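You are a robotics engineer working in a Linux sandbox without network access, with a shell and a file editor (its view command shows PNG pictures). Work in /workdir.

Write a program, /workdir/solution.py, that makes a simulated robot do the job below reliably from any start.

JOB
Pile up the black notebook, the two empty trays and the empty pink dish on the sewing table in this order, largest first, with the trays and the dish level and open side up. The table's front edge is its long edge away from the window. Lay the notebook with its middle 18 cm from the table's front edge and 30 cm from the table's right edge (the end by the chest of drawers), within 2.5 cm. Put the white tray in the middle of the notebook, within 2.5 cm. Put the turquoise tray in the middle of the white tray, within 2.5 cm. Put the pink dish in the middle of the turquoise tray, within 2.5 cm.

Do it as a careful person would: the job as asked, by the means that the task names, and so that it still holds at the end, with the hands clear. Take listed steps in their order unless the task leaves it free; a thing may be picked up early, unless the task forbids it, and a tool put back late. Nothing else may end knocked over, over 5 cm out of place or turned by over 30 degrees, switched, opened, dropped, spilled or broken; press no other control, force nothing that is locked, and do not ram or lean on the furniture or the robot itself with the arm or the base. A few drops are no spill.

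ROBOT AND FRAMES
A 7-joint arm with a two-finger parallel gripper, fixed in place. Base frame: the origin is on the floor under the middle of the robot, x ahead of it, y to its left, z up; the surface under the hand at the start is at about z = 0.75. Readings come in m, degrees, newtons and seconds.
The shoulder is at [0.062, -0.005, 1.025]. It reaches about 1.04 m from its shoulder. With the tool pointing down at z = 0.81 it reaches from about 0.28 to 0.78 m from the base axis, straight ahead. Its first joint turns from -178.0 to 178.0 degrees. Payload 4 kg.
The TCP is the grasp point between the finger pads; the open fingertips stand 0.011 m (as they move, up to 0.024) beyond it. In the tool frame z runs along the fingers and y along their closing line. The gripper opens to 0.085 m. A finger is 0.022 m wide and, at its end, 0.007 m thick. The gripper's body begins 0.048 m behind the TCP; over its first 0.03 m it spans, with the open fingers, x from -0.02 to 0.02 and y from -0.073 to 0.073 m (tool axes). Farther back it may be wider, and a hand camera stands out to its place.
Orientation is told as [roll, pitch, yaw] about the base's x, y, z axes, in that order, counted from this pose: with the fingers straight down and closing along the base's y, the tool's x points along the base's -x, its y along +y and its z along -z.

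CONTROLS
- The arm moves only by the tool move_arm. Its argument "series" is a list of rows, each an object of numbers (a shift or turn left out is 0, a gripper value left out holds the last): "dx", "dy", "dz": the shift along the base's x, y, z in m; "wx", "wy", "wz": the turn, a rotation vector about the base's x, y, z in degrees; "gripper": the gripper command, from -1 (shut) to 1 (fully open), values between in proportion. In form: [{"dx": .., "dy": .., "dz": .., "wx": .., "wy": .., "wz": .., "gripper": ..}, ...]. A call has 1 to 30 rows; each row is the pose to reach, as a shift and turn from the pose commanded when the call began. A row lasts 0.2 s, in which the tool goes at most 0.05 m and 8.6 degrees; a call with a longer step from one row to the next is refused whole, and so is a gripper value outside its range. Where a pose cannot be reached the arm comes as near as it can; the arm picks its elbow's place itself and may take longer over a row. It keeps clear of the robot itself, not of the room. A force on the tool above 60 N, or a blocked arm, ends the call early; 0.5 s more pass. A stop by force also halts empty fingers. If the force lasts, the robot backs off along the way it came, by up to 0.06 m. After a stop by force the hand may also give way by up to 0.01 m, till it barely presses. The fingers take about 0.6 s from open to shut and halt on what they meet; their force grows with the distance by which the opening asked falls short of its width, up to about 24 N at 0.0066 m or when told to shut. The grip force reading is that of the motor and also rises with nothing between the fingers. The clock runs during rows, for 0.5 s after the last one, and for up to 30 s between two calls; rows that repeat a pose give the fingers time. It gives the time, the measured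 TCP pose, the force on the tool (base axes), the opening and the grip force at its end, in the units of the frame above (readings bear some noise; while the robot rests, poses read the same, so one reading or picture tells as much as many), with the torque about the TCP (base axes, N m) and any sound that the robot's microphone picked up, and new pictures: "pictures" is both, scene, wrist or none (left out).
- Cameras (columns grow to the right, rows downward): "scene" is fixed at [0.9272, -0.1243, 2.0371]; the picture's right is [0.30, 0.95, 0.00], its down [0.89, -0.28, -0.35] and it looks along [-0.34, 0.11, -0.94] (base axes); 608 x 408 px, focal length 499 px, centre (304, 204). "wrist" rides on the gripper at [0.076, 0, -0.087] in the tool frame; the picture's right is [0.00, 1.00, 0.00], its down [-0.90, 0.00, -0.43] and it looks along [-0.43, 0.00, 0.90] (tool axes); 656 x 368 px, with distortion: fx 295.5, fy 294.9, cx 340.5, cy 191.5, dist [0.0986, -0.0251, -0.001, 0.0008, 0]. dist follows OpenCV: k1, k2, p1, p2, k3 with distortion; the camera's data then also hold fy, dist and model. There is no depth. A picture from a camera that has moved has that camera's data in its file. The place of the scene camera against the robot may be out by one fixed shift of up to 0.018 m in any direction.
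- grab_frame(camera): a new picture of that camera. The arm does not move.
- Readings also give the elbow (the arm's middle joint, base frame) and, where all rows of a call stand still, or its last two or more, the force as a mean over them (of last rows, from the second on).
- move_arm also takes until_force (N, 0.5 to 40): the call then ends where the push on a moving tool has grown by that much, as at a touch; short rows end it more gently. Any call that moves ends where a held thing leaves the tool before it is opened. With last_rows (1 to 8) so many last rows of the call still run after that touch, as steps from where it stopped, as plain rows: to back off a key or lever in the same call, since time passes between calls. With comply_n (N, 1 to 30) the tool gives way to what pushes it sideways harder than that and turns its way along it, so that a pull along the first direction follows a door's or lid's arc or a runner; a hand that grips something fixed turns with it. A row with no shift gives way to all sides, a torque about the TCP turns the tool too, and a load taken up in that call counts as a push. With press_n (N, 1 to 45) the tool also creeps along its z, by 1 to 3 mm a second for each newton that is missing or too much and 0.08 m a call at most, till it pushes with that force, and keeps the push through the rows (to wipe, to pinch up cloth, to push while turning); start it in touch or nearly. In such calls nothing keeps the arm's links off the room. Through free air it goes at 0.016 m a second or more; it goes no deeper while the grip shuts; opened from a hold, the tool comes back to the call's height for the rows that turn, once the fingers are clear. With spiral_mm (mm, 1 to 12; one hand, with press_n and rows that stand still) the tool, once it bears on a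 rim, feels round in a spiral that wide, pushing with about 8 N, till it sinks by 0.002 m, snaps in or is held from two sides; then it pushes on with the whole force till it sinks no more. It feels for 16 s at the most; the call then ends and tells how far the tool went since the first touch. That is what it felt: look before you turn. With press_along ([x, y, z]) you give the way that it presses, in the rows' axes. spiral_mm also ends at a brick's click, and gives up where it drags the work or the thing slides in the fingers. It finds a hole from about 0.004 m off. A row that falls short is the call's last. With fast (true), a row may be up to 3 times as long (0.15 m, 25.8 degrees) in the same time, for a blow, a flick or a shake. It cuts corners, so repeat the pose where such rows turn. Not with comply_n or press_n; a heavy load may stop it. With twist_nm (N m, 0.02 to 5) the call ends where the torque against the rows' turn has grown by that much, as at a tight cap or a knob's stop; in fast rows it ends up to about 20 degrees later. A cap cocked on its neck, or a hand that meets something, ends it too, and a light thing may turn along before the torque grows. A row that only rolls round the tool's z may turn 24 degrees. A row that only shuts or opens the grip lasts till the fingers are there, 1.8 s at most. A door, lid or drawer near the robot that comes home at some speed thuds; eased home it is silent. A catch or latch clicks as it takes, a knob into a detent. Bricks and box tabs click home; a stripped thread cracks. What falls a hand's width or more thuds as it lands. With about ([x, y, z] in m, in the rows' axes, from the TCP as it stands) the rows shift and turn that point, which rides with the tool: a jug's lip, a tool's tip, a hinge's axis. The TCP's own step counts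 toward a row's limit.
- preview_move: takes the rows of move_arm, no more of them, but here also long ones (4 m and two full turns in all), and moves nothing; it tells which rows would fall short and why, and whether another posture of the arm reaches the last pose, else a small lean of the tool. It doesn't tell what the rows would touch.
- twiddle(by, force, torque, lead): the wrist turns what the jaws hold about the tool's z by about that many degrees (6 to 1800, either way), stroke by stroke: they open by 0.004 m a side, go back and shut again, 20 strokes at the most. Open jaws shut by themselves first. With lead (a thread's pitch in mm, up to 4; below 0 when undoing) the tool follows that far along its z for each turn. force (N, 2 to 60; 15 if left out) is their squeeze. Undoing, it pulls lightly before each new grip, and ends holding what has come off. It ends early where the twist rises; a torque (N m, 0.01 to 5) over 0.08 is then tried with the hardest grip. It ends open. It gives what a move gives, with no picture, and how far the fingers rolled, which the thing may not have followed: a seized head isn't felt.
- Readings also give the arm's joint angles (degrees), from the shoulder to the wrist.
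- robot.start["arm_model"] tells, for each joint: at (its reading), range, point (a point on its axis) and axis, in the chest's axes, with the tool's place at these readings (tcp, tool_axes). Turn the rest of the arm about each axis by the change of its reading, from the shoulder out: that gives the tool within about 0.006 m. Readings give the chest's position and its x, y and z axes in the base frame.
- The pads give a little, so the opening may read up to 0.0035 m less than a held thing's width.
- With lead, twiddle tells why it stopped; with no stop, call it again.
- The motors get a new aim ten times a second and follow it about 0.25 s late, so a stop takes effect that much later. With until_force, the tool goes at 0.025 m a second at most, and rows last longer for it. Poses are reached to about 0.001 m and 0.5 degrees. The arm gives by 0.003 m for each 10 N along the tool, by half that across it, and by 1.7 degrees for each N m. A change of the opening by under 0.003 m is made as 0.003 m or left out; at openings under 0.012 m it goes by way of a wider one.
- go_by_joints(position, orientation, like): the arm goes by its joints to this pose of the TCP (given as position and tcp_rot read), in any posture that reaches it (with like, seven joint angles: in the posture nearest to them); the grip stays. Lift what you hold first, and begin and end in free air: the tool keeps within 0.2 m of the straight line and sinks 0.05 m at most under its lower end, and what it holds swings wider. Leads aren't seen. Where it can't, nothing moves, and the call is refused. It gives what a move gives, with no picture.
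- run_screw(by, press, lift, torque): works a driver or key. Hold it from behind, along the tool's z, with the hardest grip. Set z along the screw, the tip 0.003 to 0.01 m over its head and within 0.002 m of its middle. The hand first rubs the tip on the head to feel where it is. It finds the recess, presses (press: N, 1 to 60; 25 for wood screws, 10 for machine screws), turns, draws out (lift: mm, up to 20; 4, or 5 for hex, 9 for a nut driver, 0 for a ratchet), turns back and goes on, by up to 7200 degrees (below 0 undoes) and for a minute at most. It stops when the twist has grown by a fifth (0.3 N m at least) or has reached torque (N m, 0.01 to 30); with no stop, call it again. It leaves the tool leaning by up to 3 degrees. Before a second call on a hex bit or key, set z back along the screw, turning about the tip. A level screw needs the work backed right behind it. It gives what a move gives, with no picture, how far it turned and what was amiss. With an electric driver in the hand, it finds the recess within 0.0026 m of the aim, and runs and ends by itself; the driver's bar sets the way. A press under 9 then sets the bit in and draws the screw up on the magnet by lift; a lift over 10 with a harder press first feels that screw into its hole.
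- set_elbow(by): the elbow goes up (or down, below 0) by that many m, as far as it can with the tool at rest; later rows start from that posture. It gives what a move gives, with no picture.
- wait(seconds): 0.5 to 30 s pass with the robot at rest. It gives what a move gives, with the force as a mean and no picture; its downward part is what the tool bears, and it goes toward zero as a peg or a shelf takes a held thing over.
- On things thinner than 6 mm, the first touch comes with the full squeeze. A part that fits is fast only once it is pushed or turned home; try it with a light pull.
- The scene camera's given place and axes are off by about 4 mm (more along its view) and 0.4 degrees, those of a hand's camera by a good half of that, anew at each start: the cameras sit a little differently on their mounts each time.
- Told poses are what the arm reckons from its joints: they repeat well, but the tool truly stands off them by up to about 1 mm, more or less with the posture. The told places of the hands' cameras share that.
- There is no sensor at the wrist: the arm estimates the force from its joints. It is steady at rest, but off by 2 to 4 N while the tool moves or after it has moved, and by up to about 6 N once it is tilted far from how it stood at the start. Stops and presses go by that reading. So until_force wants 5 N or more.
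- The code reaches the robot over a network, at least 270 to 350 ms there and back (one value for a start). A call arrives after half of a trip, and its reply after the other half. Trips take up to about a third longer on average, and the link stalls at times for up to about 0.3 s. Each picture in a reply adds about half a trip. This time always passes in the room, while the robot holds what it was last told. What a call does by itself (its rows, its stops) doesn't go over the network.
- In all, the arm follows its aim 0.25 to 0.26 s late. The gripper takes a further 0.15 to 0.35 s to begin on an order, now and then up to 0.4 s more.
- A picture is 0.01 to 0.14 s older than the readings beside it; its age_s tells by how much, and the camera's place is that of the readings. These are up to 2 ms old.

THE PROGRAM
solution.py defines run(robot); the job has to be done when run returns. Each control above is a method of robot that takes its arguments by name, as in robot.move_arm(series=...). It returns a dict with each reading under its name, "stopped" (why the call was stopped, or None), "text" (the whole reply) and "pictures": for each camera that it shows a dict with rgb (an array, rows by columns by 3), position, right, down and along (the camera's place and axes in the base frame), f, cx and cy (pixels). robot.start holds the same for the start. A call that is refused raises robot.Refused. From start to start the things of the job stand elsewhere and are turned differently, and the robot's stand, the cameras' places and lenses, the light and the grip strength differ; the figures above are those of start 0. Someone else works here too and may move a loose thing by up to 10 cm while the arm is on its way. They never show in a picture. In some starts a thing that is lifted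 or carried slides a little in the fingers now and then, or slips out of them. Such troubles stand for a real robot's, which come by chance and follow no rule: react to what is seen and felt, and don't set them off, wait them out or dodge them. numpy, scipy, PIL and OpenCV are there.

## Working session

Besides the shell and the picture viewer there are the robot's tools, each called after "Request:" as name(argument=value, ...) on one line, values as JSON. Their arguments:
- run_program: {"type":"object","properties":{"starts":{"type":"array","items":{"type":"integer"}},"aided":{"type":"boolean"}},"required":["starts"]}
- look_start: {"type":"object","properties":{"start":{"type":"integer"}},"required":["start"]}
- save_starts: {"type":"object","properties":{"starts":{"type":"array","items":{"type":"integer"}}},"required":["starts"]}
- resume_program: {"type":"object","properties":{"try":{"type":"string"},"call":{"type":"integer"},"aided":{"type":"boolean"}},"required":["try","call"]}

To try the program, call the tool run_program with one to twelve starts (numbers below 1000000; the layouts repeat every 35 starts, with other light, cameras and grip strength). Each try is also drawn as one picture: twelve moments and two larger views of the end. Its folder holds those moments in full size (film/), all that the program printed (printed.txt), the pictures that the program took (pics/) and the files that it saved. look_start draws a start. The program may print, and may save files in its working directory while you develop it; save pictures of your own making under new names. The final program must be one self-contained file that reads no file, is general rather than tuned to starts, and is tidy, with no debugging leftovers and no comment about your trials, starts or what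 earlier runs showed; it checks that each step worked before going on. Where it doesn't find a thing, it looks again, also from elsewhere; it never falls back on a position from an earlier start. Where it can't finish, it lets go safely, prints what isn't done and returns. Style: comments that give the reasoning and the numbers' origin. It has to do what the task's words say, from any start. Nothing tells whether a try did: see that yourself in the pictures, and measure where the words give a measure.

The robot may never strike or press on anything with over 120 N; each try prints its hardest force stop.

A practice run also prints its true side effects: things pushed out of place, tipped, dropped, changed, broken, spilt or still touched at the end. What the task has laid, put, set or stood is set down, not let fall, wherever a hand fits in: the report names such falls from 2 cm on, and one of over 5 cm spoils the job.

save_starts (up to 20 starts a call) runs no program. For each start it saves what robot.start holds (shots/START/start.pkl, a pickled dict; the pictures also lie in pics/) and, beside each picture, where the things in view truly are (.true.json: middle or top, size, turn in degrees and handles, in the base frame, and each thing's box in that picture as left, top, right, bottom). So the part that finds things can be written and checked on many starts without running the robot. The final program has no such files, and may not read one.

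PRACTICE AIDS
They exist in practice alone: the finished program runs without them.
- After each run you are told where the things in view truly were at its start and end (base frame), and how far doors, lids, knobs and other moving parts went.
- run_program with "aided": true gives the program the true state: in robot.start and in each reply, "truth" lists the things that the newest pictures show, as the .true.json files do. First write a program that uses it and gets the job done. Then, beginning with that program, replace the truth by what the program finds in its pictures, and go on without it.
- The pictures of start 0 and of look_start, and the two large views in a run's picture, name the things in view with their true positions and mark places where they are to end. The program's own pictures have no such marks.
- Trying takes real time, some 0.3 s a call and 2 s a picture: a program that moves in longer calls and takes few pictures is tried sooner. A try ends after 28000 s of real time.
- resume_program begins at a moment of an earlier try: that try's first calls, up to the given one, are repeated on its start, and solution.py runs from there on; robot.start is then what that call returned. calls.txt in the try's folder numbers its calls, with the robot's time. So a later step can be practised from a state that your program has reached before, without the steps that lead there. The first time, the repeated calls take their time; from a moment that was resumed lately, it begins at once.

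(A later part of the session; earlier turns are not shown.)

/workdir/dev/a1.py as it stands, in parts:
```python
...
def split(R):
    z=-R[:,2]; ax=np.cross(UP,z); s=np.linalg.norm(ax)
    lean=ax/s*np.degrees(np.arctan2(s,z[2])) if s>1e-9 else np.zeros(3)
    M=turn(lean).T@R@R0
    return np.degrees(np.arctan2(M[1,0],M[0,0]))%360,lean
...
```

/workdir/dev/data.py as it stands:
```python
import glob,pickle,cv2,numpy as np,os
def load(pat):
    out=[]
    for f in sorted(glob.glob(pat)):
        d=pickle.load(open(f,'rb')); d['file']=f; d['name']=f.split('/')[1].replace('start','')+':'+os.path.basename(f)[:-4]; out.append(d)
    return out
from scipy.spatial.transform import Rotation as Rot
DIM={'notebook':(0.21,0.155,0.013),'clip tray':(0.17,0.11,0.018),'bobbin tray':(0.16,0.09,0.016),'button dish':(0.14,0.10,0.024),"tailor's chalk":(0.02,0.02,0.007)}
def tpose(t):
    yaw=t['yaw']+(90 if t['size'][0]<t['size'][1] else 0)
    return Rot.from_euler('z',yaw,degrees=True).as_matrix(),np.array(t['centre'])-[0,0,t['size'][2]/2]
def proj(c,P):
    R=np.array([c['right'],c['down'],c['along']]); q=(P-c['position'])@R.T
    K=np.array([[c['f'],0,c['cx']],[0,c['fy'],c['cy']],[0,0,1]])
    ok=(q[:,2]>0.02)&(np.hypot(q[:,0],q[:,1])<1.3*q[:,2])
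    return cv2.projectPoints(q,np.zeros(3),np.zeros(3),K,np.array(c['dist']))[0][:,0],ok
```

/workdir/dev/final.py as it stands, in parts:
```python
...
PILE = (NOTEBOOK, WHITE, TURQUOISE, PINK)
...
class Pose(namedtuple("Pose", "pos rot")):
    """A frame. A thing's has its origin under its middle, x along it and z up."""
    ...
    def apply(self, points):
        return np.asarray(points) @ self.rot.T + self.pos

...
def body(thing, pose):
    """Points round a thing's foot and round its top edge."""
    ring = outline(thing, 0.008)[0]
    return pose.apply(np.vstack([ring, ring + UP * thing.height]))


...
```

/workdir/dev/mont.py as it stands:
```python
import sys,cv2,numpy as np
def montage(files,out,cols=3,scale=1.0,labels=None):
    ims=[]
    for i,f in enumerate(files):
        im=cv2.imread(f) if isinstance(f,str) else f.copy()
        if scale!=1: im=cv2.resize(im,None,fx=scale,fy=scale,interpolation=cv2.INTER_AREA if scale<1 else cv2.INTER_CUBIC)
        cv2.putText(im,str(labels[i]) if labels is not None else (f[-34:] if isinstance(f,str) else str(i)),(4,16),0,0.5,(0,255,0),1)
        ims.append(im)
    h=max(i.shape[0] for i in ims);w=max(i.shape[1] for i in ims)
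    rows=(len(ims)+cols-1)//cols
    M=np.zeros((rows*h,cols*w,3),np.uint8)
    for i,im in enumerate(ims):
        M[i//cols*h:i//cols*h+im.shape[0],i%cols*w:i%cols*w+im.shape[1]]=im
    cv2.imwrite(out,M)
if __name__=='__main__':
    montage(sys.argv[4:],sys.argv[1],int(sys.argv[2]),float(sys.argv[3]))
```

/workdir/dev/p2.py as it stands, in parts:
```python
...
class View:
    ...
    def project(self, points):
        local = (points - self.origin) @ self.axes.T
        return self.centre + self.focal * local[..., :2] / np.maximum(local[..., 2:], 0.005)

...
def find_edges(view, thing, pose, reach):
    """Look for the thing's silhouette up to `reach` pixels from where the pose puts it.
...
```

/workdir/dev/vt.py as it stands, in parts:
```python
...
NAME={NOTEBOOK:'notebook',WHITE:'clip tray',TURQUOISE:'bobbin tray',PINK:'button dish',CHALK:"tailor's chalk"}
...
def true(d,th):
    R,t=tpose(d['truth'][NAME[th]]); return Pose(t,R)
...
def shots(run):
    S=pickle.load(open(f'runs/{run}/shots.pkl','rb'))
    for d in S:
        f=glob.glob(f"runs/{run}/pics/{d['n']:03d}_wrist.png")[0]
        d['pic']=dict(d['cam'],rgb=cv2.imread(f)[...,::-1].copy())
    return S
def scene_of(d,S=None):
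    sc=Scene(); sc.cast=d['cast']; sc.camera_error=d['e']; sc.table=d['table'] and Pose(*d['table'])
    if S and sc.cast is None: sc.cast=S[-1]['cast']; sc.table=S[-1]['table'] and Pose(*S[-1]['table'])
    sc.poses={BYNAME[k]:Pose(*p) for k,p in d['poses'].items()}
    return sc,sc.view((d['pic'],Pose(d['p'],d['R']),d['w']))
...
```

Request:
run_program(starts=[12], aided=true)

```text
start 12: the program ran to its end; ended at 318 s after 183 calls; force stops 0; side effects: none; picture: runs/009_start12/film.png
truly, at the start (base frame, m): notebook middle [0.35, 0.372, 0.756], turned -90.0 degrees; front of the sewing table top [0.355, 0.6, 0.75], turned -90.0 degrees; clip tray middle [0.753, -0.027, 0.759], turned -90.0 degrees; bobbin tray middle [0.633, -0.087, 0.758], turned -90.0 degrees; clip tray top [0.753, -0.027, 0.753], turned -90.0 degrees; button dish middle [0.471, -0.16, 0.762], turned -90.0 degrees
truly, at the end (base frame, m): notebook middle [0.413, 0.046, 0.756], turned -90.0 degrees; front of the sewing table top [0.355, 0.6, 0.75], turned -90.0 degrees; clip tray middle [0.606, 0.045, 0.759], turned 90.0 degrees; bobbin tray middle [0.599, 0.046, 0.762], turned -90.0 degrees; clip tray top [0.606, 0.045, 0.753], turned 90.0 degrees; button dish middle [0.471, -0.16, 0.762], turned -90.0 degrees
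truly, parts that move: bobbin winder switch slides from 0 (shut) to 7 (open) mm: 0 at the start, 0 to 0 on the way, 0 at the end; stitch dial turns from 0 (shut) to 120 (open) degrees: 0 at the start, 0 to 0 on the way, 0 at the end; bobbin winder spindle turns from 0 (shut) to 360 (open) degrees: 0 at the start, 0 to 0 on the way, 0 at the end; handwheel turns from 0 (shut) to 360 (open) degrees: 0 at the start, 0 to 0 on the way, 0 at the end; stitch length dial turns from 0 (shut) to 120 (open) degrees: 60 at the start, 60 to 60 on the way, 60 at the end; speed slider slides from 0 (shut) to 42 (open) mm: 0 at the start, 0 to 0 on the way, 0 at the end; power switch turns from 0 (shut) to 24 (open) degrees: 24 at the start, 24 to 24 on the way, 24 at the end; accessory drawer slides from 0 (shut) to 56 (open) mm: 0 at the start, 0 to 0 on the way, 0 at the end
The white tray slipped out of the fingers.
The turquoise tray slipped out of the fingers.
Stopped, because the arm was stopped on its way. Not done: white tray, turquoise tray, pink dish.
```

```bash
cd /workdir; wc runs/009_start12/log.txt; head -150 runs/009_start12/log.txt | cut -c1-170
```

```text
  347  4113 23419 runs/009_start12/log.txt
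joints [-8.0, 7.7, 5.7, 75.4, -0.7, 97.0, -76.5]
SURVEY 
 pic #4 t8 [420.2 199.8 1169.9] yaw 90 [-0.1 0.1 0.0] w85.3
 pic #6 t11 [419.4 -80.4 1170.0] yaw 90 [0.2 -0.0 0.0] w85.3
 pic #8 t14 [420.5 -360.4 1169.6] yaw 90 [-0.1 -0.0 0.0] w85.3
 pic #10 t22 [639.2 -84.8 929.5] yaw 180 [0.2 0.1 -0.0] w85.3
 pic #12 t26 [640.4 -86.0 930.4] yaw 90 [-0.1 -0.1 0.0] w85.3
CAMERA [-0.1 0.8 5.9] table [232.1 -256.7 750.0] 0.22 chalk [528.1 175.3 750.0]
LOCATE notebook 
 pic #14 t31 [350.5 371.4 930.5] yaw 90 [-0.0 0.2 0.0] w85.3
     *no [351.7 369.3 750.1] y0.0 t0.0 ERR[1.7 -2.7 0.6] y0.0 t0 s1.00 m1.00
SLIDE_NOTEBOOK 
   #16 t36 8 {'until_force': 6} [352.3 369.2 773.6] [0.1 0.0 90.1] F [0.1 1.1 1.5] w85.3 stopped in row 8: the force on the tool changed by as much a
 pic #17 t36 [352.3 369.2 773.6] yaw 90 [-0.0 0.1 0.0] w85.3
     no [351.1 369.0 750.7] y0.1 t0.0 ERR[1.1 -3.0 1.2] y0.1 t0 s0.39 m1.00
   #18 t38 2 {'press_n': 10} [352.7 369.3 773.4] [0.1 -0.1 90.0] F [-1.9 -1.0 10.4] w85.6 
   #19 t39 1 {'press_n': 10} [352.4 369.3 773.4] [-0.1 -0.1 90.0] F [1.1 -0.2 10.1] w85.6 
 pic #20 t39 [352.4 369.3 773.4] yaw 90 [0.1 -0.1 0.0] w85.6
     no [351.2 369.0 751.1] y0.1 t0.0 ERR[1.2 -3.0 1.6] y0.1 t0 s0.38 m1.00
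   #21 t43 14 {'press_n': 10} [351.6 45.3 773.4] [-0.2 -0.2 90.1] F [1.0 5.6 9.4] w85.6 
   TRUE MOVE notebook [0.35, 0.372, 0.756] [0.35, 0.048, 0.756]
 pic #22 t43 [351.6 45.3 773.4] yaw 90 [0.2 -0.2 0.0] w85.6
     no [350.6 45.4 751.1] y0.2 t0.0 ERR[0.6 -2.6 1.6] y0.2 t0 s0.40 m0.87
   #23 t45 3 {'press_n': 10} [409.1 42.3 773.0] [0.5 -0.1 90.0] F [-4.5 2.2 8.1] w86.1 
   TRUE MOVE notebook [0.35, 0.048, 0.756] [0.405, 0.045, 0.756]
 pic #24 t45 [409.1 42.3 773.0] yaw 90 [0.1 0.5 -0.0] w86.1
     no [405.9 42.0 751.1] y0.1 t0.0 ERR[0.9 -3.0 1.6] y0.1 t0 s0.40 m1.00
   #25 t46 1 {'press_n': 10} [416.3 43.8 773.0] [0.2 0.0 90.0] F [-2.0 0.0 10.4] w86.1 
   TRUE MOVE notebook [0.405, 0.045, 0.756] [0.413, 0.046, 0.756]
 pic #26 t46 [416.3 43.8 773.0] yaw 90 [0.0 0.2 -0.0] w86.1
     no [413.8 43.5 751.0] y0.1 t0.0 ERR[0.8 -2.5 1.5] y0.1 t0 s0.40 m1.00
LOCATE notebook 
 pic #29 t50 [414.0 43.5 931.1] yaw 90 [0.1 -0.0 0.0] w85.3
     *no [414.3 43.8 750.0] y0.1 t0.0 ERR[1.3 -2.2 0.5] y0.1 t0 s1.00 m0.95
     tu [634.2 -87.8 750.0] y90.0 t0.0 ERR[1.2 -0.8 -0.0] y-0.0 t0 s0.23 m1.00
LOCATE white tray 
 pic #31 t54 [748.0 -24.3 929.0] yaw 90 [-0.2 -3.9 0.0] w85.3
     no [414.6 45.4 750.0] y0.4 t0.0 ERR[1.6 -0.6 0.5] y0.4 t0 s0.29 m0.94
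     *wh [753.6 -27.5 750.0] y90.3 t0.0 ERR[0.6 -0.5 -0.0] y0.3 t0 s1.00 m0.96
     tu [633.4 -88.2 750.0] y90.4 t0.0 ERR[0.4 -1.2 -0.0] y0.4 t0 s0.65 m1.00
MOVE white tray 
PICK white tray 
   grasp [83.5 0.0 29.6] yaw 180 [0.0 0.0 -0.0] 0.02 room 81.0
 pic #33 t58 [753.1 55.9 815.1] yaw 180 [-0.1 -0.1 0.0] w20.0
     *wh [755.3 -25.9 750.0] y90.1 t0.0 ERR[2.3 1.1 0.0] y0.1 t0 s0.62 m0.73
     wh [755.3 -25.9 750.0] y90.1 t0.0 ERR[2.3 1.1 -0.0] y0.1 t0 s0.62 m0.73
   #34 t62 8 {'until_force': 8} [755.2 57.8 779.2] [0.0 0.1 -179.9] F [-0.2 0.3 0.6] w20.0 
DELIVER white tray 
CARRY white tray 
   #36 t66 4 {} [755.4 57.8 814.6] [-0.3 0.1 -179.8] F [0.8 0.3 -0.1] w0.0 stopped in row 4: the held thing left the tool; the commande
     LOST
LOCATE white tray 
 pic #40 t72 [743.6 -25.7 929.2] yaw 90 [0.0 -3.8 0.0] w85.3
     no [414.8 45.5 750.0] y0.4 t0.0 ERR[1.8 -0.5 0.5] y0.4 t0 s0.30 m0.91
     *wh [754.3 -25.8 750.0] y90.5 t0.0 ERR[1.3 -0.8 -0.0] y0.5 t0 s1.00 m0.99
     tu [633.6 -88.1 750.0] y90.4 t0.0 ERR[0.6 -1.1 -0.0] y0.4 t0 s0.66 m1.00
LOCATE white tray 
 pic #42 t74 [742.0 -24.8 929.5] yaw 90 [-0.5 -4.4 0.0] w85.3
     no [414.8 41.7 750.1] y0.4 t0.0 ERR[1.8 -4.3 0.6] y0.4 t0 s0.30 m0.98
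     *wh [754.2 -25.6 749.9] y90.5 t0.0 ERR[1.2 -0.6 -0.1] y0.5 t0 s1.00 m1.00
     tu [633.6 -88.1 749.9] y90.3 t0.0 ERR[0.6 -1.1 -0.1] y0.3 t0 s0.66 m1.00
MOVE white tray 
PICK white tray 
   grasp [83.5 0.0 29.6] yaw 180 [0.0 0.0 -0.0] 0.02 room 82.1
 pic #44 t78 [752.9 57.8 814.0] yaw 181 [-0.3 0.3 0.0] w19.7
     *wh [755.9 -24.3 750.0] y90.3 t0.0 ERR[2.9 0.7 0.0] y0.3 t0 s0.62 m0.73
     wh [755.8 -24.3 749.9] y90.3 t0.0 ERR[2.8 0.7 -0.1] y0.3 t0 s0.62 m0.73
   #45 t83 9 {'until_force': 8} [755.8 58.7 779.8] [-0.1 0.1 -179.9] F [0.2 1.1 0.2] w19.7 
DELIVER white tray 
CARRY white tray 
 pic #48 t86 [755.9 58.7 814.4] yaw 180 [0.2 -0.1 0.0] w2.9
     HELD wh [755.6 -24.2 785.3] y90.4 t0.8 ERR[2.7 0.7 2.3] y0.4 t0 in tool [-0.5 83.0 28.8] [0.3 -0.8 0.0]
 pic #50 t89 [675.6 77.3 813.0] yaw 147 [-0.1 0.3 0.0] w2.9
     HELD wh [630.3 8.2 785.9] y57.2 t1.0 ERR[2.4 -0.9 3.9] y0.2 t0 in tool [-0.1 82.6 27.4] [-0.2 -0.7 0.0]
 pic #52 t91 [580.3 72.4 812.6] yaw 114 [-0.8 -0.1 0.0] w2.9
     HELD wh [506.2 39.0 779.1] y24.1 t3.1 ERR[2.8 -0.9 6.1] y0.1 t3 in tool [-0.3 81.1 33.8] [2.9 0.6 -0.0]
 pic #54 t93 [580.3 72.3 822.3] yaw 114 [-0.9 -0.1 0.0] w3.2
     HELD wh [506.8 38.2 786.3] y24.3 t4.9 ERR[3.1 -1.6 5.3] y0.3 t4 in tool [0.5 80.8 36.4] [4.0 2.5 -0.0]
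 pic #56 t96 [498.7 61.7 815.8] yaw 90 [2.7 4.1 -0.0] w3.2
     HELD wh [414.6 61.7 783.9] y0.5 t1.5 ERR[2.7 -3.1 4.9] y0.5 t2 in tool [1.1 81.6 37.8] [3.5 4.1 -0.0]
CARRY white tray 
 pic #58 t97 [498.0 40.9 810.4] yaw 90 [4.0 3.4 -0.0] w3.2
     no [413.9 43.0 750.1] y0.1 t0.0 ERR[0.9 -3.0 0.6] y0.1 t0 s0.31 m1.00
     HELD wh [415.2 42.8 778.0] y0.2 t0.1 ERR[2.2 -3.2 5.0] y0.2 t3 in tool [0.4 80.7 37.3] [3.5 4.1 -0.0]
   #59 t100 12 {'until_force': 6} [498.0 41.5 800.6] [3.4 -4.0 90.0] F [-0.4 1.5 -0.8] w3.2 stopped in row 6: the force on the tool changed by as much a
 pic #60 t100 [498.0 41.5 800.6] yaw 90 [4.0 3.4 -0.0] w3.2
     no [413.8 42.8 750.1] y0.2 t0.0 ERR[0.8 -3.2 0.6] y0.2 t0 s0.29 m1.00
     HELD wh [415.1 43.7 767.5] y0.7 t1.2 ERR[2.1 -2.1 3.5] y0.7 t0 in tool [0.1 80.7 38.0] [3.4 5.2 -0.0]
LOCATE white tray 
 pic #64 t105 [415.1 43.3 947.3] yaw 90 [-0.0 -0.1 0.0] w85.3
     *wh [414.8 44.3 763.2] y0.1 t0.0 ERR[0.8 -0.7 0.2] y0.1 t0 s1.00 m0.69
     no [414.1 43.9 750.1] y0.1 t0.0 ERR[1.1 -2.1 0.6] y0.1 t0 s1.00 m0.98
     tu [634.3 -87.9 749.9] y89.9 t0.0 ERR[1.3 -0.9 -0.1] y-0.1 t0 s0.28 m1.00
LOCATE turquoise tray 
 pic #66 t109 [634.0 -88.7 929.3] yaw 90 [0.1 0.1 -0.0] w85.3
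     wh [415.2 48.8 763.2] y3.0 t0.0 ERR[1.2 3.8 0.2] y3.0 t0 s0.42 m0.98
     no [414.7 42.1 750.1] y0.2 t0.0 ERR[1.7 -3.9 0.6] y0.2 t0 s0.33 m1.00
     pi [472.7 -159.5 750.0] y0.4 t0.0 ERR[1.7 0.5 0.0] y0.4 t0 s0.47 m0.98
     *tu [634.0 -87.0 749.9] y90.3 t0.0 ERR[1.0 -0.0 -0.1] y0.3 t0 s1.00 m0.99
MOVE turquoise tray 
PICK turquoise tray 
   grasp [0.0 43.5 29.6] yaw 90 [-0.0 0.0 0.0] 0.02 room 31.5
 pic #68 t112 [590.8 -86.5 815.1] yaw 90 [0.2 0.3 -0.0] w20.0
     pi [472.4 -159.9 750.0] y0.2 t0.0 ERR[1.4 0.1 0.0] y0.2 t0 s0.32 m1.00
     tu [634.5 -87.3 749.9] y90.0 t0.0 ERR[1.5 -0.3 -0.1] y0.0 t0 s0.81 m0.90
   #69 t115 9 {'until_force': 8} [590.7 -87.7 779.2] [-0.3 0.3 90.3] F [0.8 0.2 1.5] w20.0 
DELIVER turquoise tray 
CARRY turquoise tray 
 pic #72 t118 [590.9 -87.0 820.7] yaw 90 [-0.3 -0.3 0.0] w2.9
     no [419.0 51.5 750.1] y0.1 t0.0 ERR[6.0 5.5 0.6] y0.1 t0 s0.15 m0.96
     pi [472.3 -159.8 750.0] y0.2 t0.0 ERR[1.3 0.2 0.0] y0.2 t0 s0.34 m1.00
     HELD tu [635.9 -87.1 792.3] y90.4 t0.9 ERR[0.8 -1.0 0.3] y0.4 t0 in tool [0.1 -44.9 28.7] [0.6 0.0 -0.0]
   #73 t120 7 {} [534.2 -71.4 820.3] [-0.1 0.3 113.7] F [1.7 0.8 -0.1] w0.0 stopped in row 5: the held thing left the tool; the commande
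     LOST
LOCATE turquoise tray 
   TRUE MOVE bobbin tray [0.635, -0.086, 0.8] [0.594, -0.074, 0.758]
 pic #77 t125 [575.3 -53.6 929.9] yaw 90 [-0.1 -0.2 0.0] w85.3
     wh [413.3 45.1 763.2] y0.0 t0.0 ERR[-0.7 0.1 0.2] y0.0 t0 s0.84 m0.89
     no [414.9 42.2 750.1] y0.2 t0.0 ERR[1.9 -3.8 0.6] y0.2 t0 s0.57 m0.98
     pi [472.6 -159.6 750.1] y0.1 t0.0 ERR[1.6 0.4 0.1] y0.1 t0 s0.48 m1.00
     *tu [595.6 -74.0 749.8] y100.8 t0.0 ERR[1.6 0.0 -0.2] y-0.2 t0 s0.93 m1.00
LOCATE turquoise tray 
 pic #79 t127 [594.6 -73.7 929.5] yaw 90 [-0.1 0.4 0.0] w85.3
     wh [415.3 45.7 763.3] y-0.5 t0.0 ERR[1.3 0.7 0.3] y-0.5 t0 s0.82 m0.83
     no [415.0 41.8 750.2] y0.5 t0.0 ERR[2.0 -4.2 0.7] y0.5 t0 s0.53 m0.97
     pi [472.2 -159.4 750.1] y0.2 t0.0 ERR[1.2 0.6 0.1] y0.2 t0 s0.57 m0.94
     *tu [595.8 -73.7 749.9] y100.8 t0.0 ERR[1.8 0.3 -0.1] y-0.2 t0 s1.00 m1.00
MOVE turquoise tray 
PICK turquoise tray 
   grasp [0.0 43.5 29.6] yaw 101 [0.0 0.0 -0.0] 0.02 room 12.4
 pic #81 t129 [554.1 -81.9 814.5] yaw 101 [0.1 0.1 -0.0] w19.7
     no [414.6 38.1 750.2] y-6.4 t0.0 ERR[1.6 -7.9 0.7] y-6.4 t0 s0.20 m0.58
     pi [473.1 -159.9 750.1] y0.0 t0.0 ERR[2.1 0.1 0.1] y0.0 t0 s0.41 m1.00
     tu [595.9 -74.0 749.9] y100.6 t0.0 ERR[1.9 -0.0 -0.1] y-0.4 t0 s0.80 m1.00
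   #82 t132 8 {'until_force': 8} [553.4 -81.8 779.6] [-0.4 -0.1 100.7] F [-0.8 -0.3 0.7] w19.7 
DELIVER turquoise tray 
CARRY turquoise tray 
 pic #85 t135 [553.3 -82.2 821.3] yaw 101 [0.1 -0.4 0.0] w2.9
     no [415.2 43.4 750.2] y-6.7 t0.0 ERR[2.2 -2.6 0.7] y-6.7 t0 s0.19 m0.62
     pi [473.1 -159.9 750.2] y0.1 t0.0 ERR[2.1 0.1 0.2] y0.1 t0 s0.43 m1.00
     HELD tu [598.0 -74.4 791.4] y100.5 t0.6 ERR[1.9 -0.3 0.4] y-0.5 t0 in tool [0.6 -45.2 30.2] [0.0 0.4 -0.0]
 pic #87 t138 [476.3 -53.7 821.1] yaw 135 [-0.1 0.1 0.0] w2.9
     pi [471.4 -159.4 750.2] y0.3 t0.0 ERR[0.4 0.6 0.2] y0.3 t0 s0.43 m1.00
     HELD tu [508.4 -22.3 791.0] y135.3 t0.1 ERR[1.5 0.7 -0.0] y0.3 t0 in tool [0.8 -45.0 30.0] [0.1 -0.1 0.0]
 pic #89 t141 [411.9 -13.4 821.7] yaw 170 [-0.2 0.1 0.0] w2.9
     pi [471.9 -159.9 750.2] y0.1 t0.0 ERR[0.9 0.1 0.2] y0.1 t0 s0.28 m1.00
     no [413.8 44.7 750.2] y-0.0 t0.0 ERR[0.8 -1.3 0.7] y-0.0 t0 s0.17 m1.00
     HELD tu [421.0 29.1 792.6] y169.9 t0.7 ERR[2.0 -0.0 1.6] y-0.1 t1 in tool [1.4 -43.5 29.0] [0.9 0.0 -0.0]
 pic #91 t143 [394.0 2.8 821.2] yaw 179 [-0.8 -0.1 0.0] w2.9
     wh [415.3 45.1 763.3] y0.4 t0.0 ERR[1.3 0.1 0.3] y0.4 t0 s0.17 m0.96
```

View /workdir/runs/009_start12/film.png

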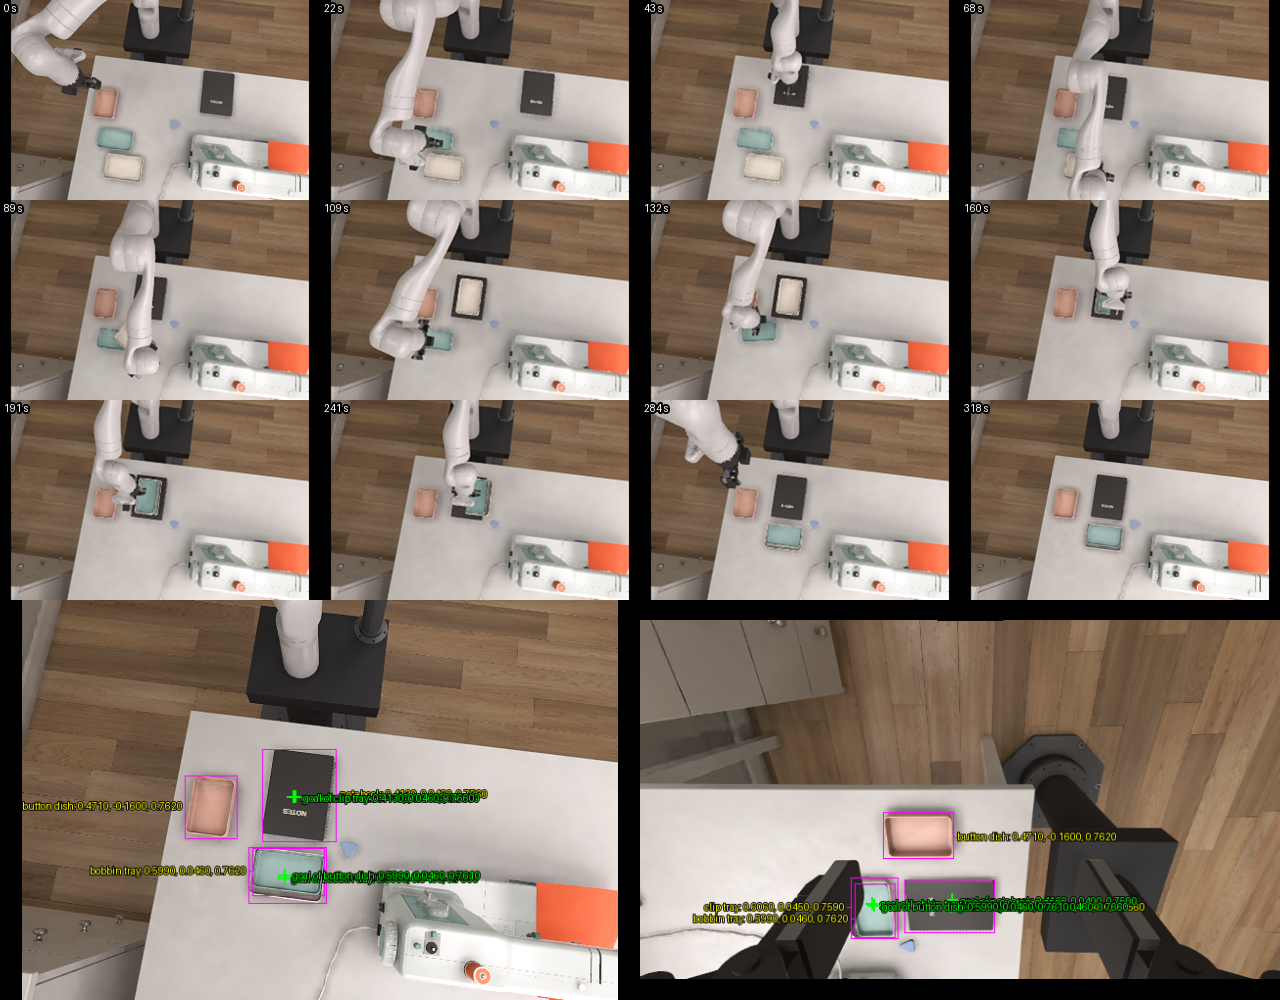

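```bash
cd /workdir; sed -n '151,240p' runs/009_start12/log.txt | grep -v '^     pi' | cut -c1-150; tail -8 runs/009_start12/log.txt | cut -c1-200
```

```text
     no [413.8 44.6 750.2] y0.1 t0.0 ERR[0.8 -1.4 0.7] y0.1 t0 s0.17 m0.94
     HELD tu [395.2 46.0 791.2] y179.7 t0.2 ERR[1.2 -0.0 1.2] y0.7 t1 in tool [0.7 -43.6 29.4] [0.8 -0.3 0.0]
CARRY turquoise tray 
 pic #93 t144 [414.2 6.6 814.5] yaw 180 [-0.8 0.0 0.0] w2.9
     wh [415.1 45.2 763.3] y0.1 t0.0 ERR[1.1 0.2 0.3] y0.1 t0 s0.34 m1.00
     no [413.8 44.5 750.2] y0.1 t0.0 ERR[0.8 -1.5 0.7] y0.1 t0 s0.18 m0.97
     HELD tu [415.2 49.6 784.9] y-179.8 t0.6 ERR[1.2 0.6 0.9] y0.2 t1 in tool [1.0 -43.4 29.0] [1.3 -0.1 0.0]
   #94 t147 14 {'until_force': 6} [413.8 6.0 798.7] [0.8 0.1 179.9] F [-1.1 0.8 1.9] w2.9 stopped in row 8: the force on the tool changed by as much a
 pic #95 t147 [413.8 6.0 798.7] yaw 180 [-0.8 -0.1 0.0] w2.9
     wh [413.2 45.2 763.3] y0.3 t0.0 ERR[-0.7 0.2 0.3] y0.3 t0 s0.32 m0.93
     no [413.8 44.7 750.2] y0.1 t0.0 ERR[0.8 -1.3 0.7] y0.1 t0 s0.16 m1.00
     HELD tu [414.7 49.4 768.9] y-179.9 t0.7 ERR[1.8 0.4 0.9] y0.1 t1 in tool [0.8 -43.8 29.2] [1.3 -0.5 0.0]
LOCATE turquoise tray 
   TRUE MOVE clip tray [0.414, 0.045, 0.772] [0.414, 0.039, 0.772]
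   TRUE MOVE bobbin tray [0.413, 0.049, 0.776] [0.413, 0.045, 0.775]
 pic #99 t154 [414.7 49.6 948.8] yaw 90 [0.1 0.2 -0.0] w85.3
     *tu [415.9 44.0 776.0] y-179.7 t2.4 ERR[3.2 -1.0 9.0] y0.3 t0 s1.00 m0.83
     wh [412.9 37.9 763.3] y0.1 t0.0 ERR[-1.1 -1.1 0.3] y0.1 t0 s0.54 m0.93
     no [414.3 44.2 750.2] y0.1 t0.1 ERR[1.3 -1.8 0.7] y0.1 t0 s1.00 m0.98
LOCATE turquoise tray 
 pic #101 t156 [416.9 43.9 955.8] yaw 90 [-0.1 -0.3 0.0] w85.3
     *tu [416.7 44.3 774.3] y-179.5 t3.1 ERR[4.0 -1.0 7.3] y0.5 t0 s1.00 m0.89
     wh [413.9 37.5 763.3] y0.2 t0.0 ERR[-0.1 -1.5 0.3] y0.2 t0 s0.54 m0.96
     no [414.3 43.8 750.2] y0.1 t0.1 ERR[1.3 -2.2 0.7] y0.1 t0 s1.00 m1.00
MOVE turquoise tray 
PICK turquoise tray 
   grasp [0.0 -43.5 29.6] yaw 180 [1.9 2.5 -0.0] 0.02 room 5.0
 pic #103 t160 [418.9 85.8 840.5] yaw 180 [1.6 2.4 -0.0] w20.3
     *tu [415.0 44.7 767.4] y-179.8 t0.0 ERR[2.0 -0.3 0.4] y0.2 t0 s0.78 m0.78
     tu [414.6 47.4 774.4] y179.9 t3.1 ERR[1.9 2.1 7.4] y-0.1 t0 s0.72 m0.78
     wh [415.0 38.1 763.3] y0.2 t0.1 ERR[1.0 -0.9 0.3] y0.2 t0 s0.49 m0.95
     no [414.4 47.2 750.3] y-1.5 t0.1 ERR[1.4 1.2 0.8] y-1.5 t0 s0.19 m0.91
   #104 t164 8 {'until_force': 8} [415.3 89.7 805.2] [-2.1 -2.5 -179.7] F [0.2 -0.6 0.4] w20.3 
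LOCATE turquoise tray 
   TRUE MOVE bobbin tray [0.413, 0.045, 0.775] [0.413, 0.036, 0.775]
 pic #109 t173 [414.7 47.3 953.2] yaw 90 [0.3 -0.1 0.0] w85.3
     *tu [416.6 34.1 773.9] y-178.8 t3.6 ERR[3.9 -2.3 6.9] y1.2 t0 s1.00 m0.90
     wh [413.9 38.2 763.3] y0.2 t0.1 ERR[-0.1 -1.8 0.3] y0.2 t0 s0.85 m0.85
     no [414.2 43.6 750.3] y0.1 t0.1 ERR[1.2 -2.3 0.8] y0.1 t0 s1.00 m0.99
MOVE turquoise tray 
PICK turquoise tray 
   grasp [0.0 43.5 29.6] yaw 181 [2.7 2.5 -0.0] 0.02 room 2.6
 pic #111 t177 [419.9 -12.8 835.9] yaw 181 [2.4 2.3 -0.0] w20.0
     *tu [414.9 35.6 767.4] y-180.0 t0.0 ERR[1.9 -0.4 0.4] y0.0 t0 s0.72 m0.60
     tu [414.4 36.0 774.1] y-179.9 t3.6 ERR[1.8 -0.4 7.1] y0.1 t0 s0.70 m0.56
     *wh [413.2 39.5 763.3] y0.3 t0.0 ERR[-0.8 -0.5 0.3] y0.3 t0 s0.71 m0.60
     wh [413.1 39.5 763.4] y0.3 t0.1 ERR[-0.9 -0.5 0.4] y0.3 t0 s0.71 m0.61
     no [414.2 45.4 750.3] y-0.6 t0.1 ERR[1.2 -0.6 0.8] y-0.6 t0 s0.40 m0.87
LOCATE turquoise tray 
 pic #114 t185 [417.1 34.4 954.3] yaw 90 [0.4 -0.0 0.0] w85.3
     *tu [415.9 33.3 774.5] y-179.6 t6.1 ERR[3.0 -3.6 7.4] y0.4 t0 s1.00 m0.86
     *wh [413.5 38.0 763.4] y0.2 t0.0 ERR[-0.5 -2.0 0.4] y0.2 t0 s0.84 m0.68
     wh [413.6 38.0 763.4] y0.2 t0.1 ERR[-0.4 -2.0 0.4] y0.2 t0 s0.84 m0.70
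     no [413.9 43.5 750.3] y0.1 t0.1 ERR[0.9 -2.5 0.8] y0.1 t0 s1.00 m1.00
MOVE turquoise tray 
PICK turquoise tray 
   grasp [0.0 43.5 29.6] yaw 180 [6.1 0.9 -0.0] 0.02 room 3.5
 pic #116 t190 [417.1 -17.4 834.0] yaw 180 [6.1 0.8 -0.0] w20.0
     *tu [414.7 38.1 767.5] y179.9 t0.0 ERR[1.7 2.1 0.5] y-0.1 t0 s0.74 m0.73
     tu [414.7 38.1 767.5] y179.9 t0.0 ERR[1.7 2.1 0.5] y-0.1 t0 s0.74 m0.73
     *wh [413.3 39.0 763.4] y0.3 t0.0 ERR[-0.7 -1.0 0.4] y0.3 t0 s0.71 m0.61
     wh [413.3 39.0 763.4] y0.3 t0.1 ERR[-0.7 -1.0 0.4] y0.3 t0 s0.72 m0.59
     no [413.0 45.3 750.4] y-0.3 t0.1 ERR[-0.0 -0.7 0.9] y-0.3 t0 s0.41 m0.90
   #117 t196 8 {'until_force': 8} [414.9 -4.8 796.5] [0.0 -0.1 -179.8] F [0.0 -0.2 0.0] w20.0 
DELIVER turquoise tray 
CARRY turquoise tray 
 pic #120 t203 [414.5 -5.3 820.8] yaw 180 [0.0 -0.4 0.0] w5.5
     wh [414.9 46.6 763.4] y0.5 t0.1 ERR[1.9 -0.4 -21.6] y0.5 t1 s0.34 m0.93
     no [413.0 45.1 750.4] y-0.0 t0.1 ERR[-0.0 -0.9 0.9] y-0.0 t0 s0.16 m0.90
     HELD tu [414.4 39.4 793.0] y-179.6 t0.6 ERR[1.5 0.4 3.0] y0.4 t0 in tool [-0.1 -44.7 27.8] [0.4 -0.8 0.0]
 pic #122 t205 [395.7 2.2 819.8] yaw 180 [-0.6 -0.5 0.0] w5.5
     wh [414.8 53.7 763.4] y0.4 t0.1 ERR[21.8 -0.3 -20.6] y0.4 t2 s0.18 m0.79
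     no [413.0 44.7 750.4] y0.0 t0.1 ERR[-0.0 -1.3 0.9] y0.0 t0 s0.15 m1.00
     HELD tu [394.3 46.4 791.4] y-179.7 t0.7 ERR[1.4 -0.6 2.4] y0.3 t1 in tool [-1.5 -44.5 27.9] [0.0 -1.0 0.0]
CARRY turquoise tray 
 pic #124 t206 [415.6 13.4 812.7] yaw 180 [0.1 -1.0 0.0] w5.5
     wh [415.4 65.1 763.4] y0.4 t0.1 ERR[1.4 0.1 -14.6] y0.4 t1 s0.34 m0.93
     no [413.0 44.7 750.4] y0.1 t0.1 ERR[-0.0 -1.3 0.9] y0.1 t0 s0.18 m0.97
     HELD tu [415.4 57.7 785.3] y-179.6 t0.4 ERR[1.4 -0.4 2.3] y0.4 t1 in tool [-0.5 -44.2 27.5] [0.3 -0.9 0.0]
 pic #126 t208 [415.2 25.0 813.8] yaw 180 [-0.3 -0.6 0.0] w5.5
     wh [415.0 76.3 763.4] y0.4 t0.1 ERR[1.0 -0.7 -14.6] y0.4 t2 s0.34 m0.87
     no [413.0 44.6 750.4] y0.1 t0.1 ERR[-0.0 -1.4 0.9] y0.1 t0 s0.19 m0.97
 pic #176 t300 [480.0 19.4 1130.6] yaw 90 [0.2 -0.0 0.0] w84.7
 pic #178 t302 [479.9 -259.7 1129.8] yaw 90 [-0.2 -0.0 0.0] w84.7
     *white tray none s0.00 m0.00
     *white tray none s0.00 m0.00
     *white tray none s0.00 m0.00
 pic #180 t311 [359.9 120.2 1220.3] yaw 90 [-0.1 -0.2 0.0] w84.7
 pic #182 t314 [360.4 -160.4 1219.4] yaw 90 [0.1 -0.1 0.0] w84.7
cpu 40.870257888
```

```bash
cd /workdir; cat > dev/z.py <<'E'
exec(open('dev/vt.py').read())
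# z.py run n:thing[:m] ...   zoomed edges (green = model at true or stored pose, red = found)
run=sys.argv[1]; S=shots(run); ims=[];L=[]
for a in sys.argv[2:]:
    n,t,*o=a.split(':'); i=[k for k,d in enumerate(S) if d['n']==int(n)][0]; d=S[i]; sc,v=scene_of(d,S)
    th=[x for x in PILE if x.name.startswith(t)][0]
    p=true(d,th) if NAME[th] in d['truth'] else Pose(*S[min(i+1,len(S)-1)]['poses'][th.name])
    px=v.project(body(th,p)); x0,y0=np.maximum(px.min(0)-20,0).astype(int); x1,y1=np.minimum(px.max(0)+20,[656,368]).astype(int)
    K=min(900/(x1-x0),640/(y1-y0))
    src=np.clip(v.rgb[...,::-1],0,255) if not o else np.dstack([v.member[th]*255,v.member[th]*255,v.valid*60+v.member[th]*195])
    im=cv2.warpAffine(src.astype('u1'),np.array([[K,0,-x0*K],[0,K,-y0*K]]),(int((x1-x0)*K),int((y1-y0)*K)),flags=cv2.INTER_CUBIC)
    pts,nn,e,f=find_edges(v,th,p,8)
    for q,ee,ff in zip(v.project(p.apply(pts)),e,f):
        cv2.circle(im,tuple(int(round(a*8)) for a in (q-[x0,y0])*K),10,(0,200,0),-1,cv2.LINE_AA,3)
        if ff: cv2.circle(im,tuple(int(round(a*8)) for a in (ee-[x0,y0])*K),10,(0,0,255),-1,cv2.LINE_AA,3)
    ims.append(im);L.append(a)
montage(ims,'dev/m1.png',2,1,L)
E
python3 dev/z.py 009_start12 99:tu 99:tu:m 33:wh 64:wh
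```

```text
Traceback (most recent call last):
  File "/workdir/dev/z.py", line 3, in <module>
    run=sys.argv[1]; S=shots(run); ims=[];L=[]
                       ~~~~~^^^^^
  File "<string>", line 24, in shots
IndexError: list index out of range
```

View /workdir/dev/m1.png

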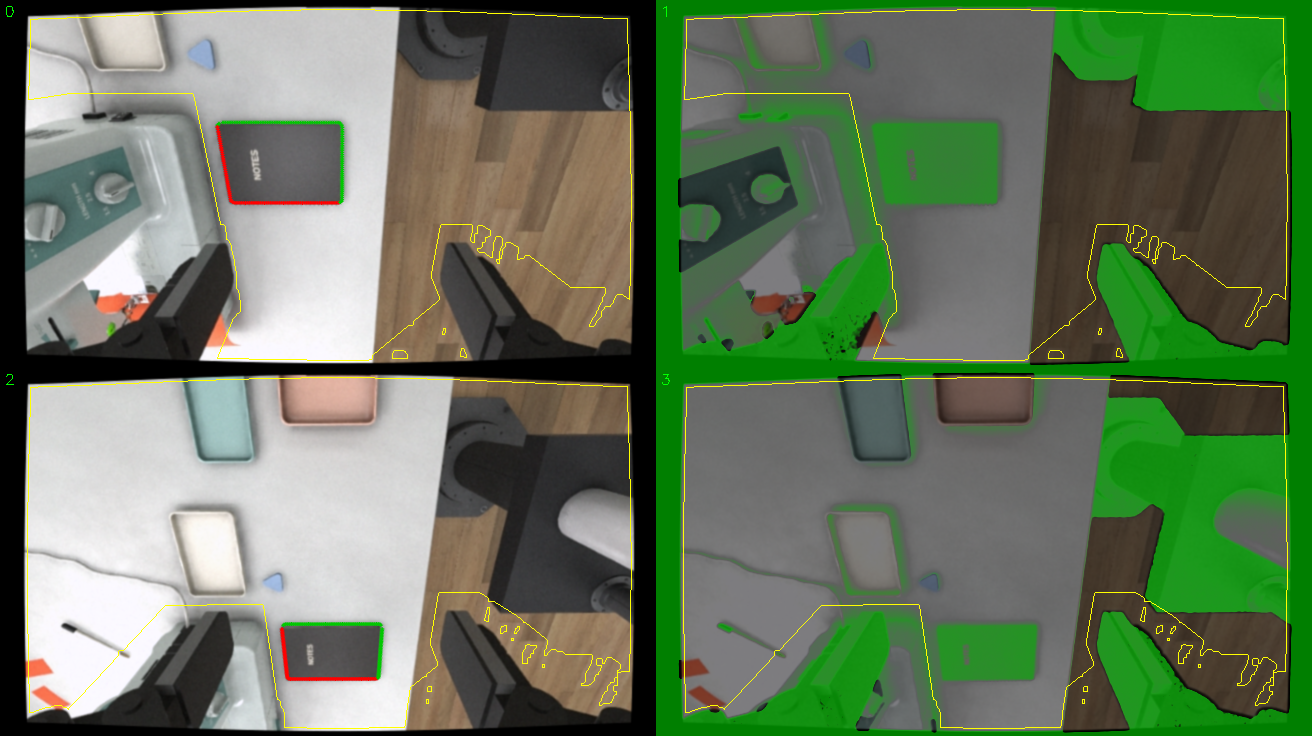

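```bash
cd /workdir; ls runs/009_start12/pics/*wrist.png | xargs -n1 basename | tr '\n' ' ' | head -c 400; ls runs/009_start12/pics/*wrist.png | wc -l; python3 -c "
import pickle;S=pickle.load(open('runs/009_start12/shots.pkl','rb'));print(len(S),[d['n'] for d in S][:20])"
```

```text
000_wrist.png 005_wrist.png 008_wrist.png 010_wrist.png 013_wrist.png 015_wrist.png 018_wrist.png 022_wrist.png 025_wrist.png 028_wrist.png 030_wrist.png 032_wrist.png 036_wrist.png 038_wrist.png 041_wrist.png 050_wrist.png 053_wrist.png 055_wrist.png 060_wrist.png 063_wrist.png 065_wrist.png 067_wrist.png 070_wrist.png 072_wrist.png 074_wrist.png 079_wrist.png 082_wrist.png 084_wrist.png 089_wris74
73 [4, 6, 8, 10, 12, 14, 17, 20, 22, 24, 26, 29, 31, 33, 40, 42, 44, 48, 50, 52]
```

```bash
cd /workdir; python3 - <<'E'
s=open('dev/vt.py').read()
s=s.replace('''    for d in S:
        f=glob.glob(f"runs/{run}/pics/{d['n']:03d}_wrist.png")[0]
''','''    F=sorted(glob.glob(f"runs/{run}/pics/*_wrist.png"))[1:]
    for d,f in zip(S,F):
''')
open('dev/vt.py','w').write(s)
E
python3 dev/z.py 009_start12 99:tu 99:tu:m 33:wh 64:wh
```

```text
(no output)
```

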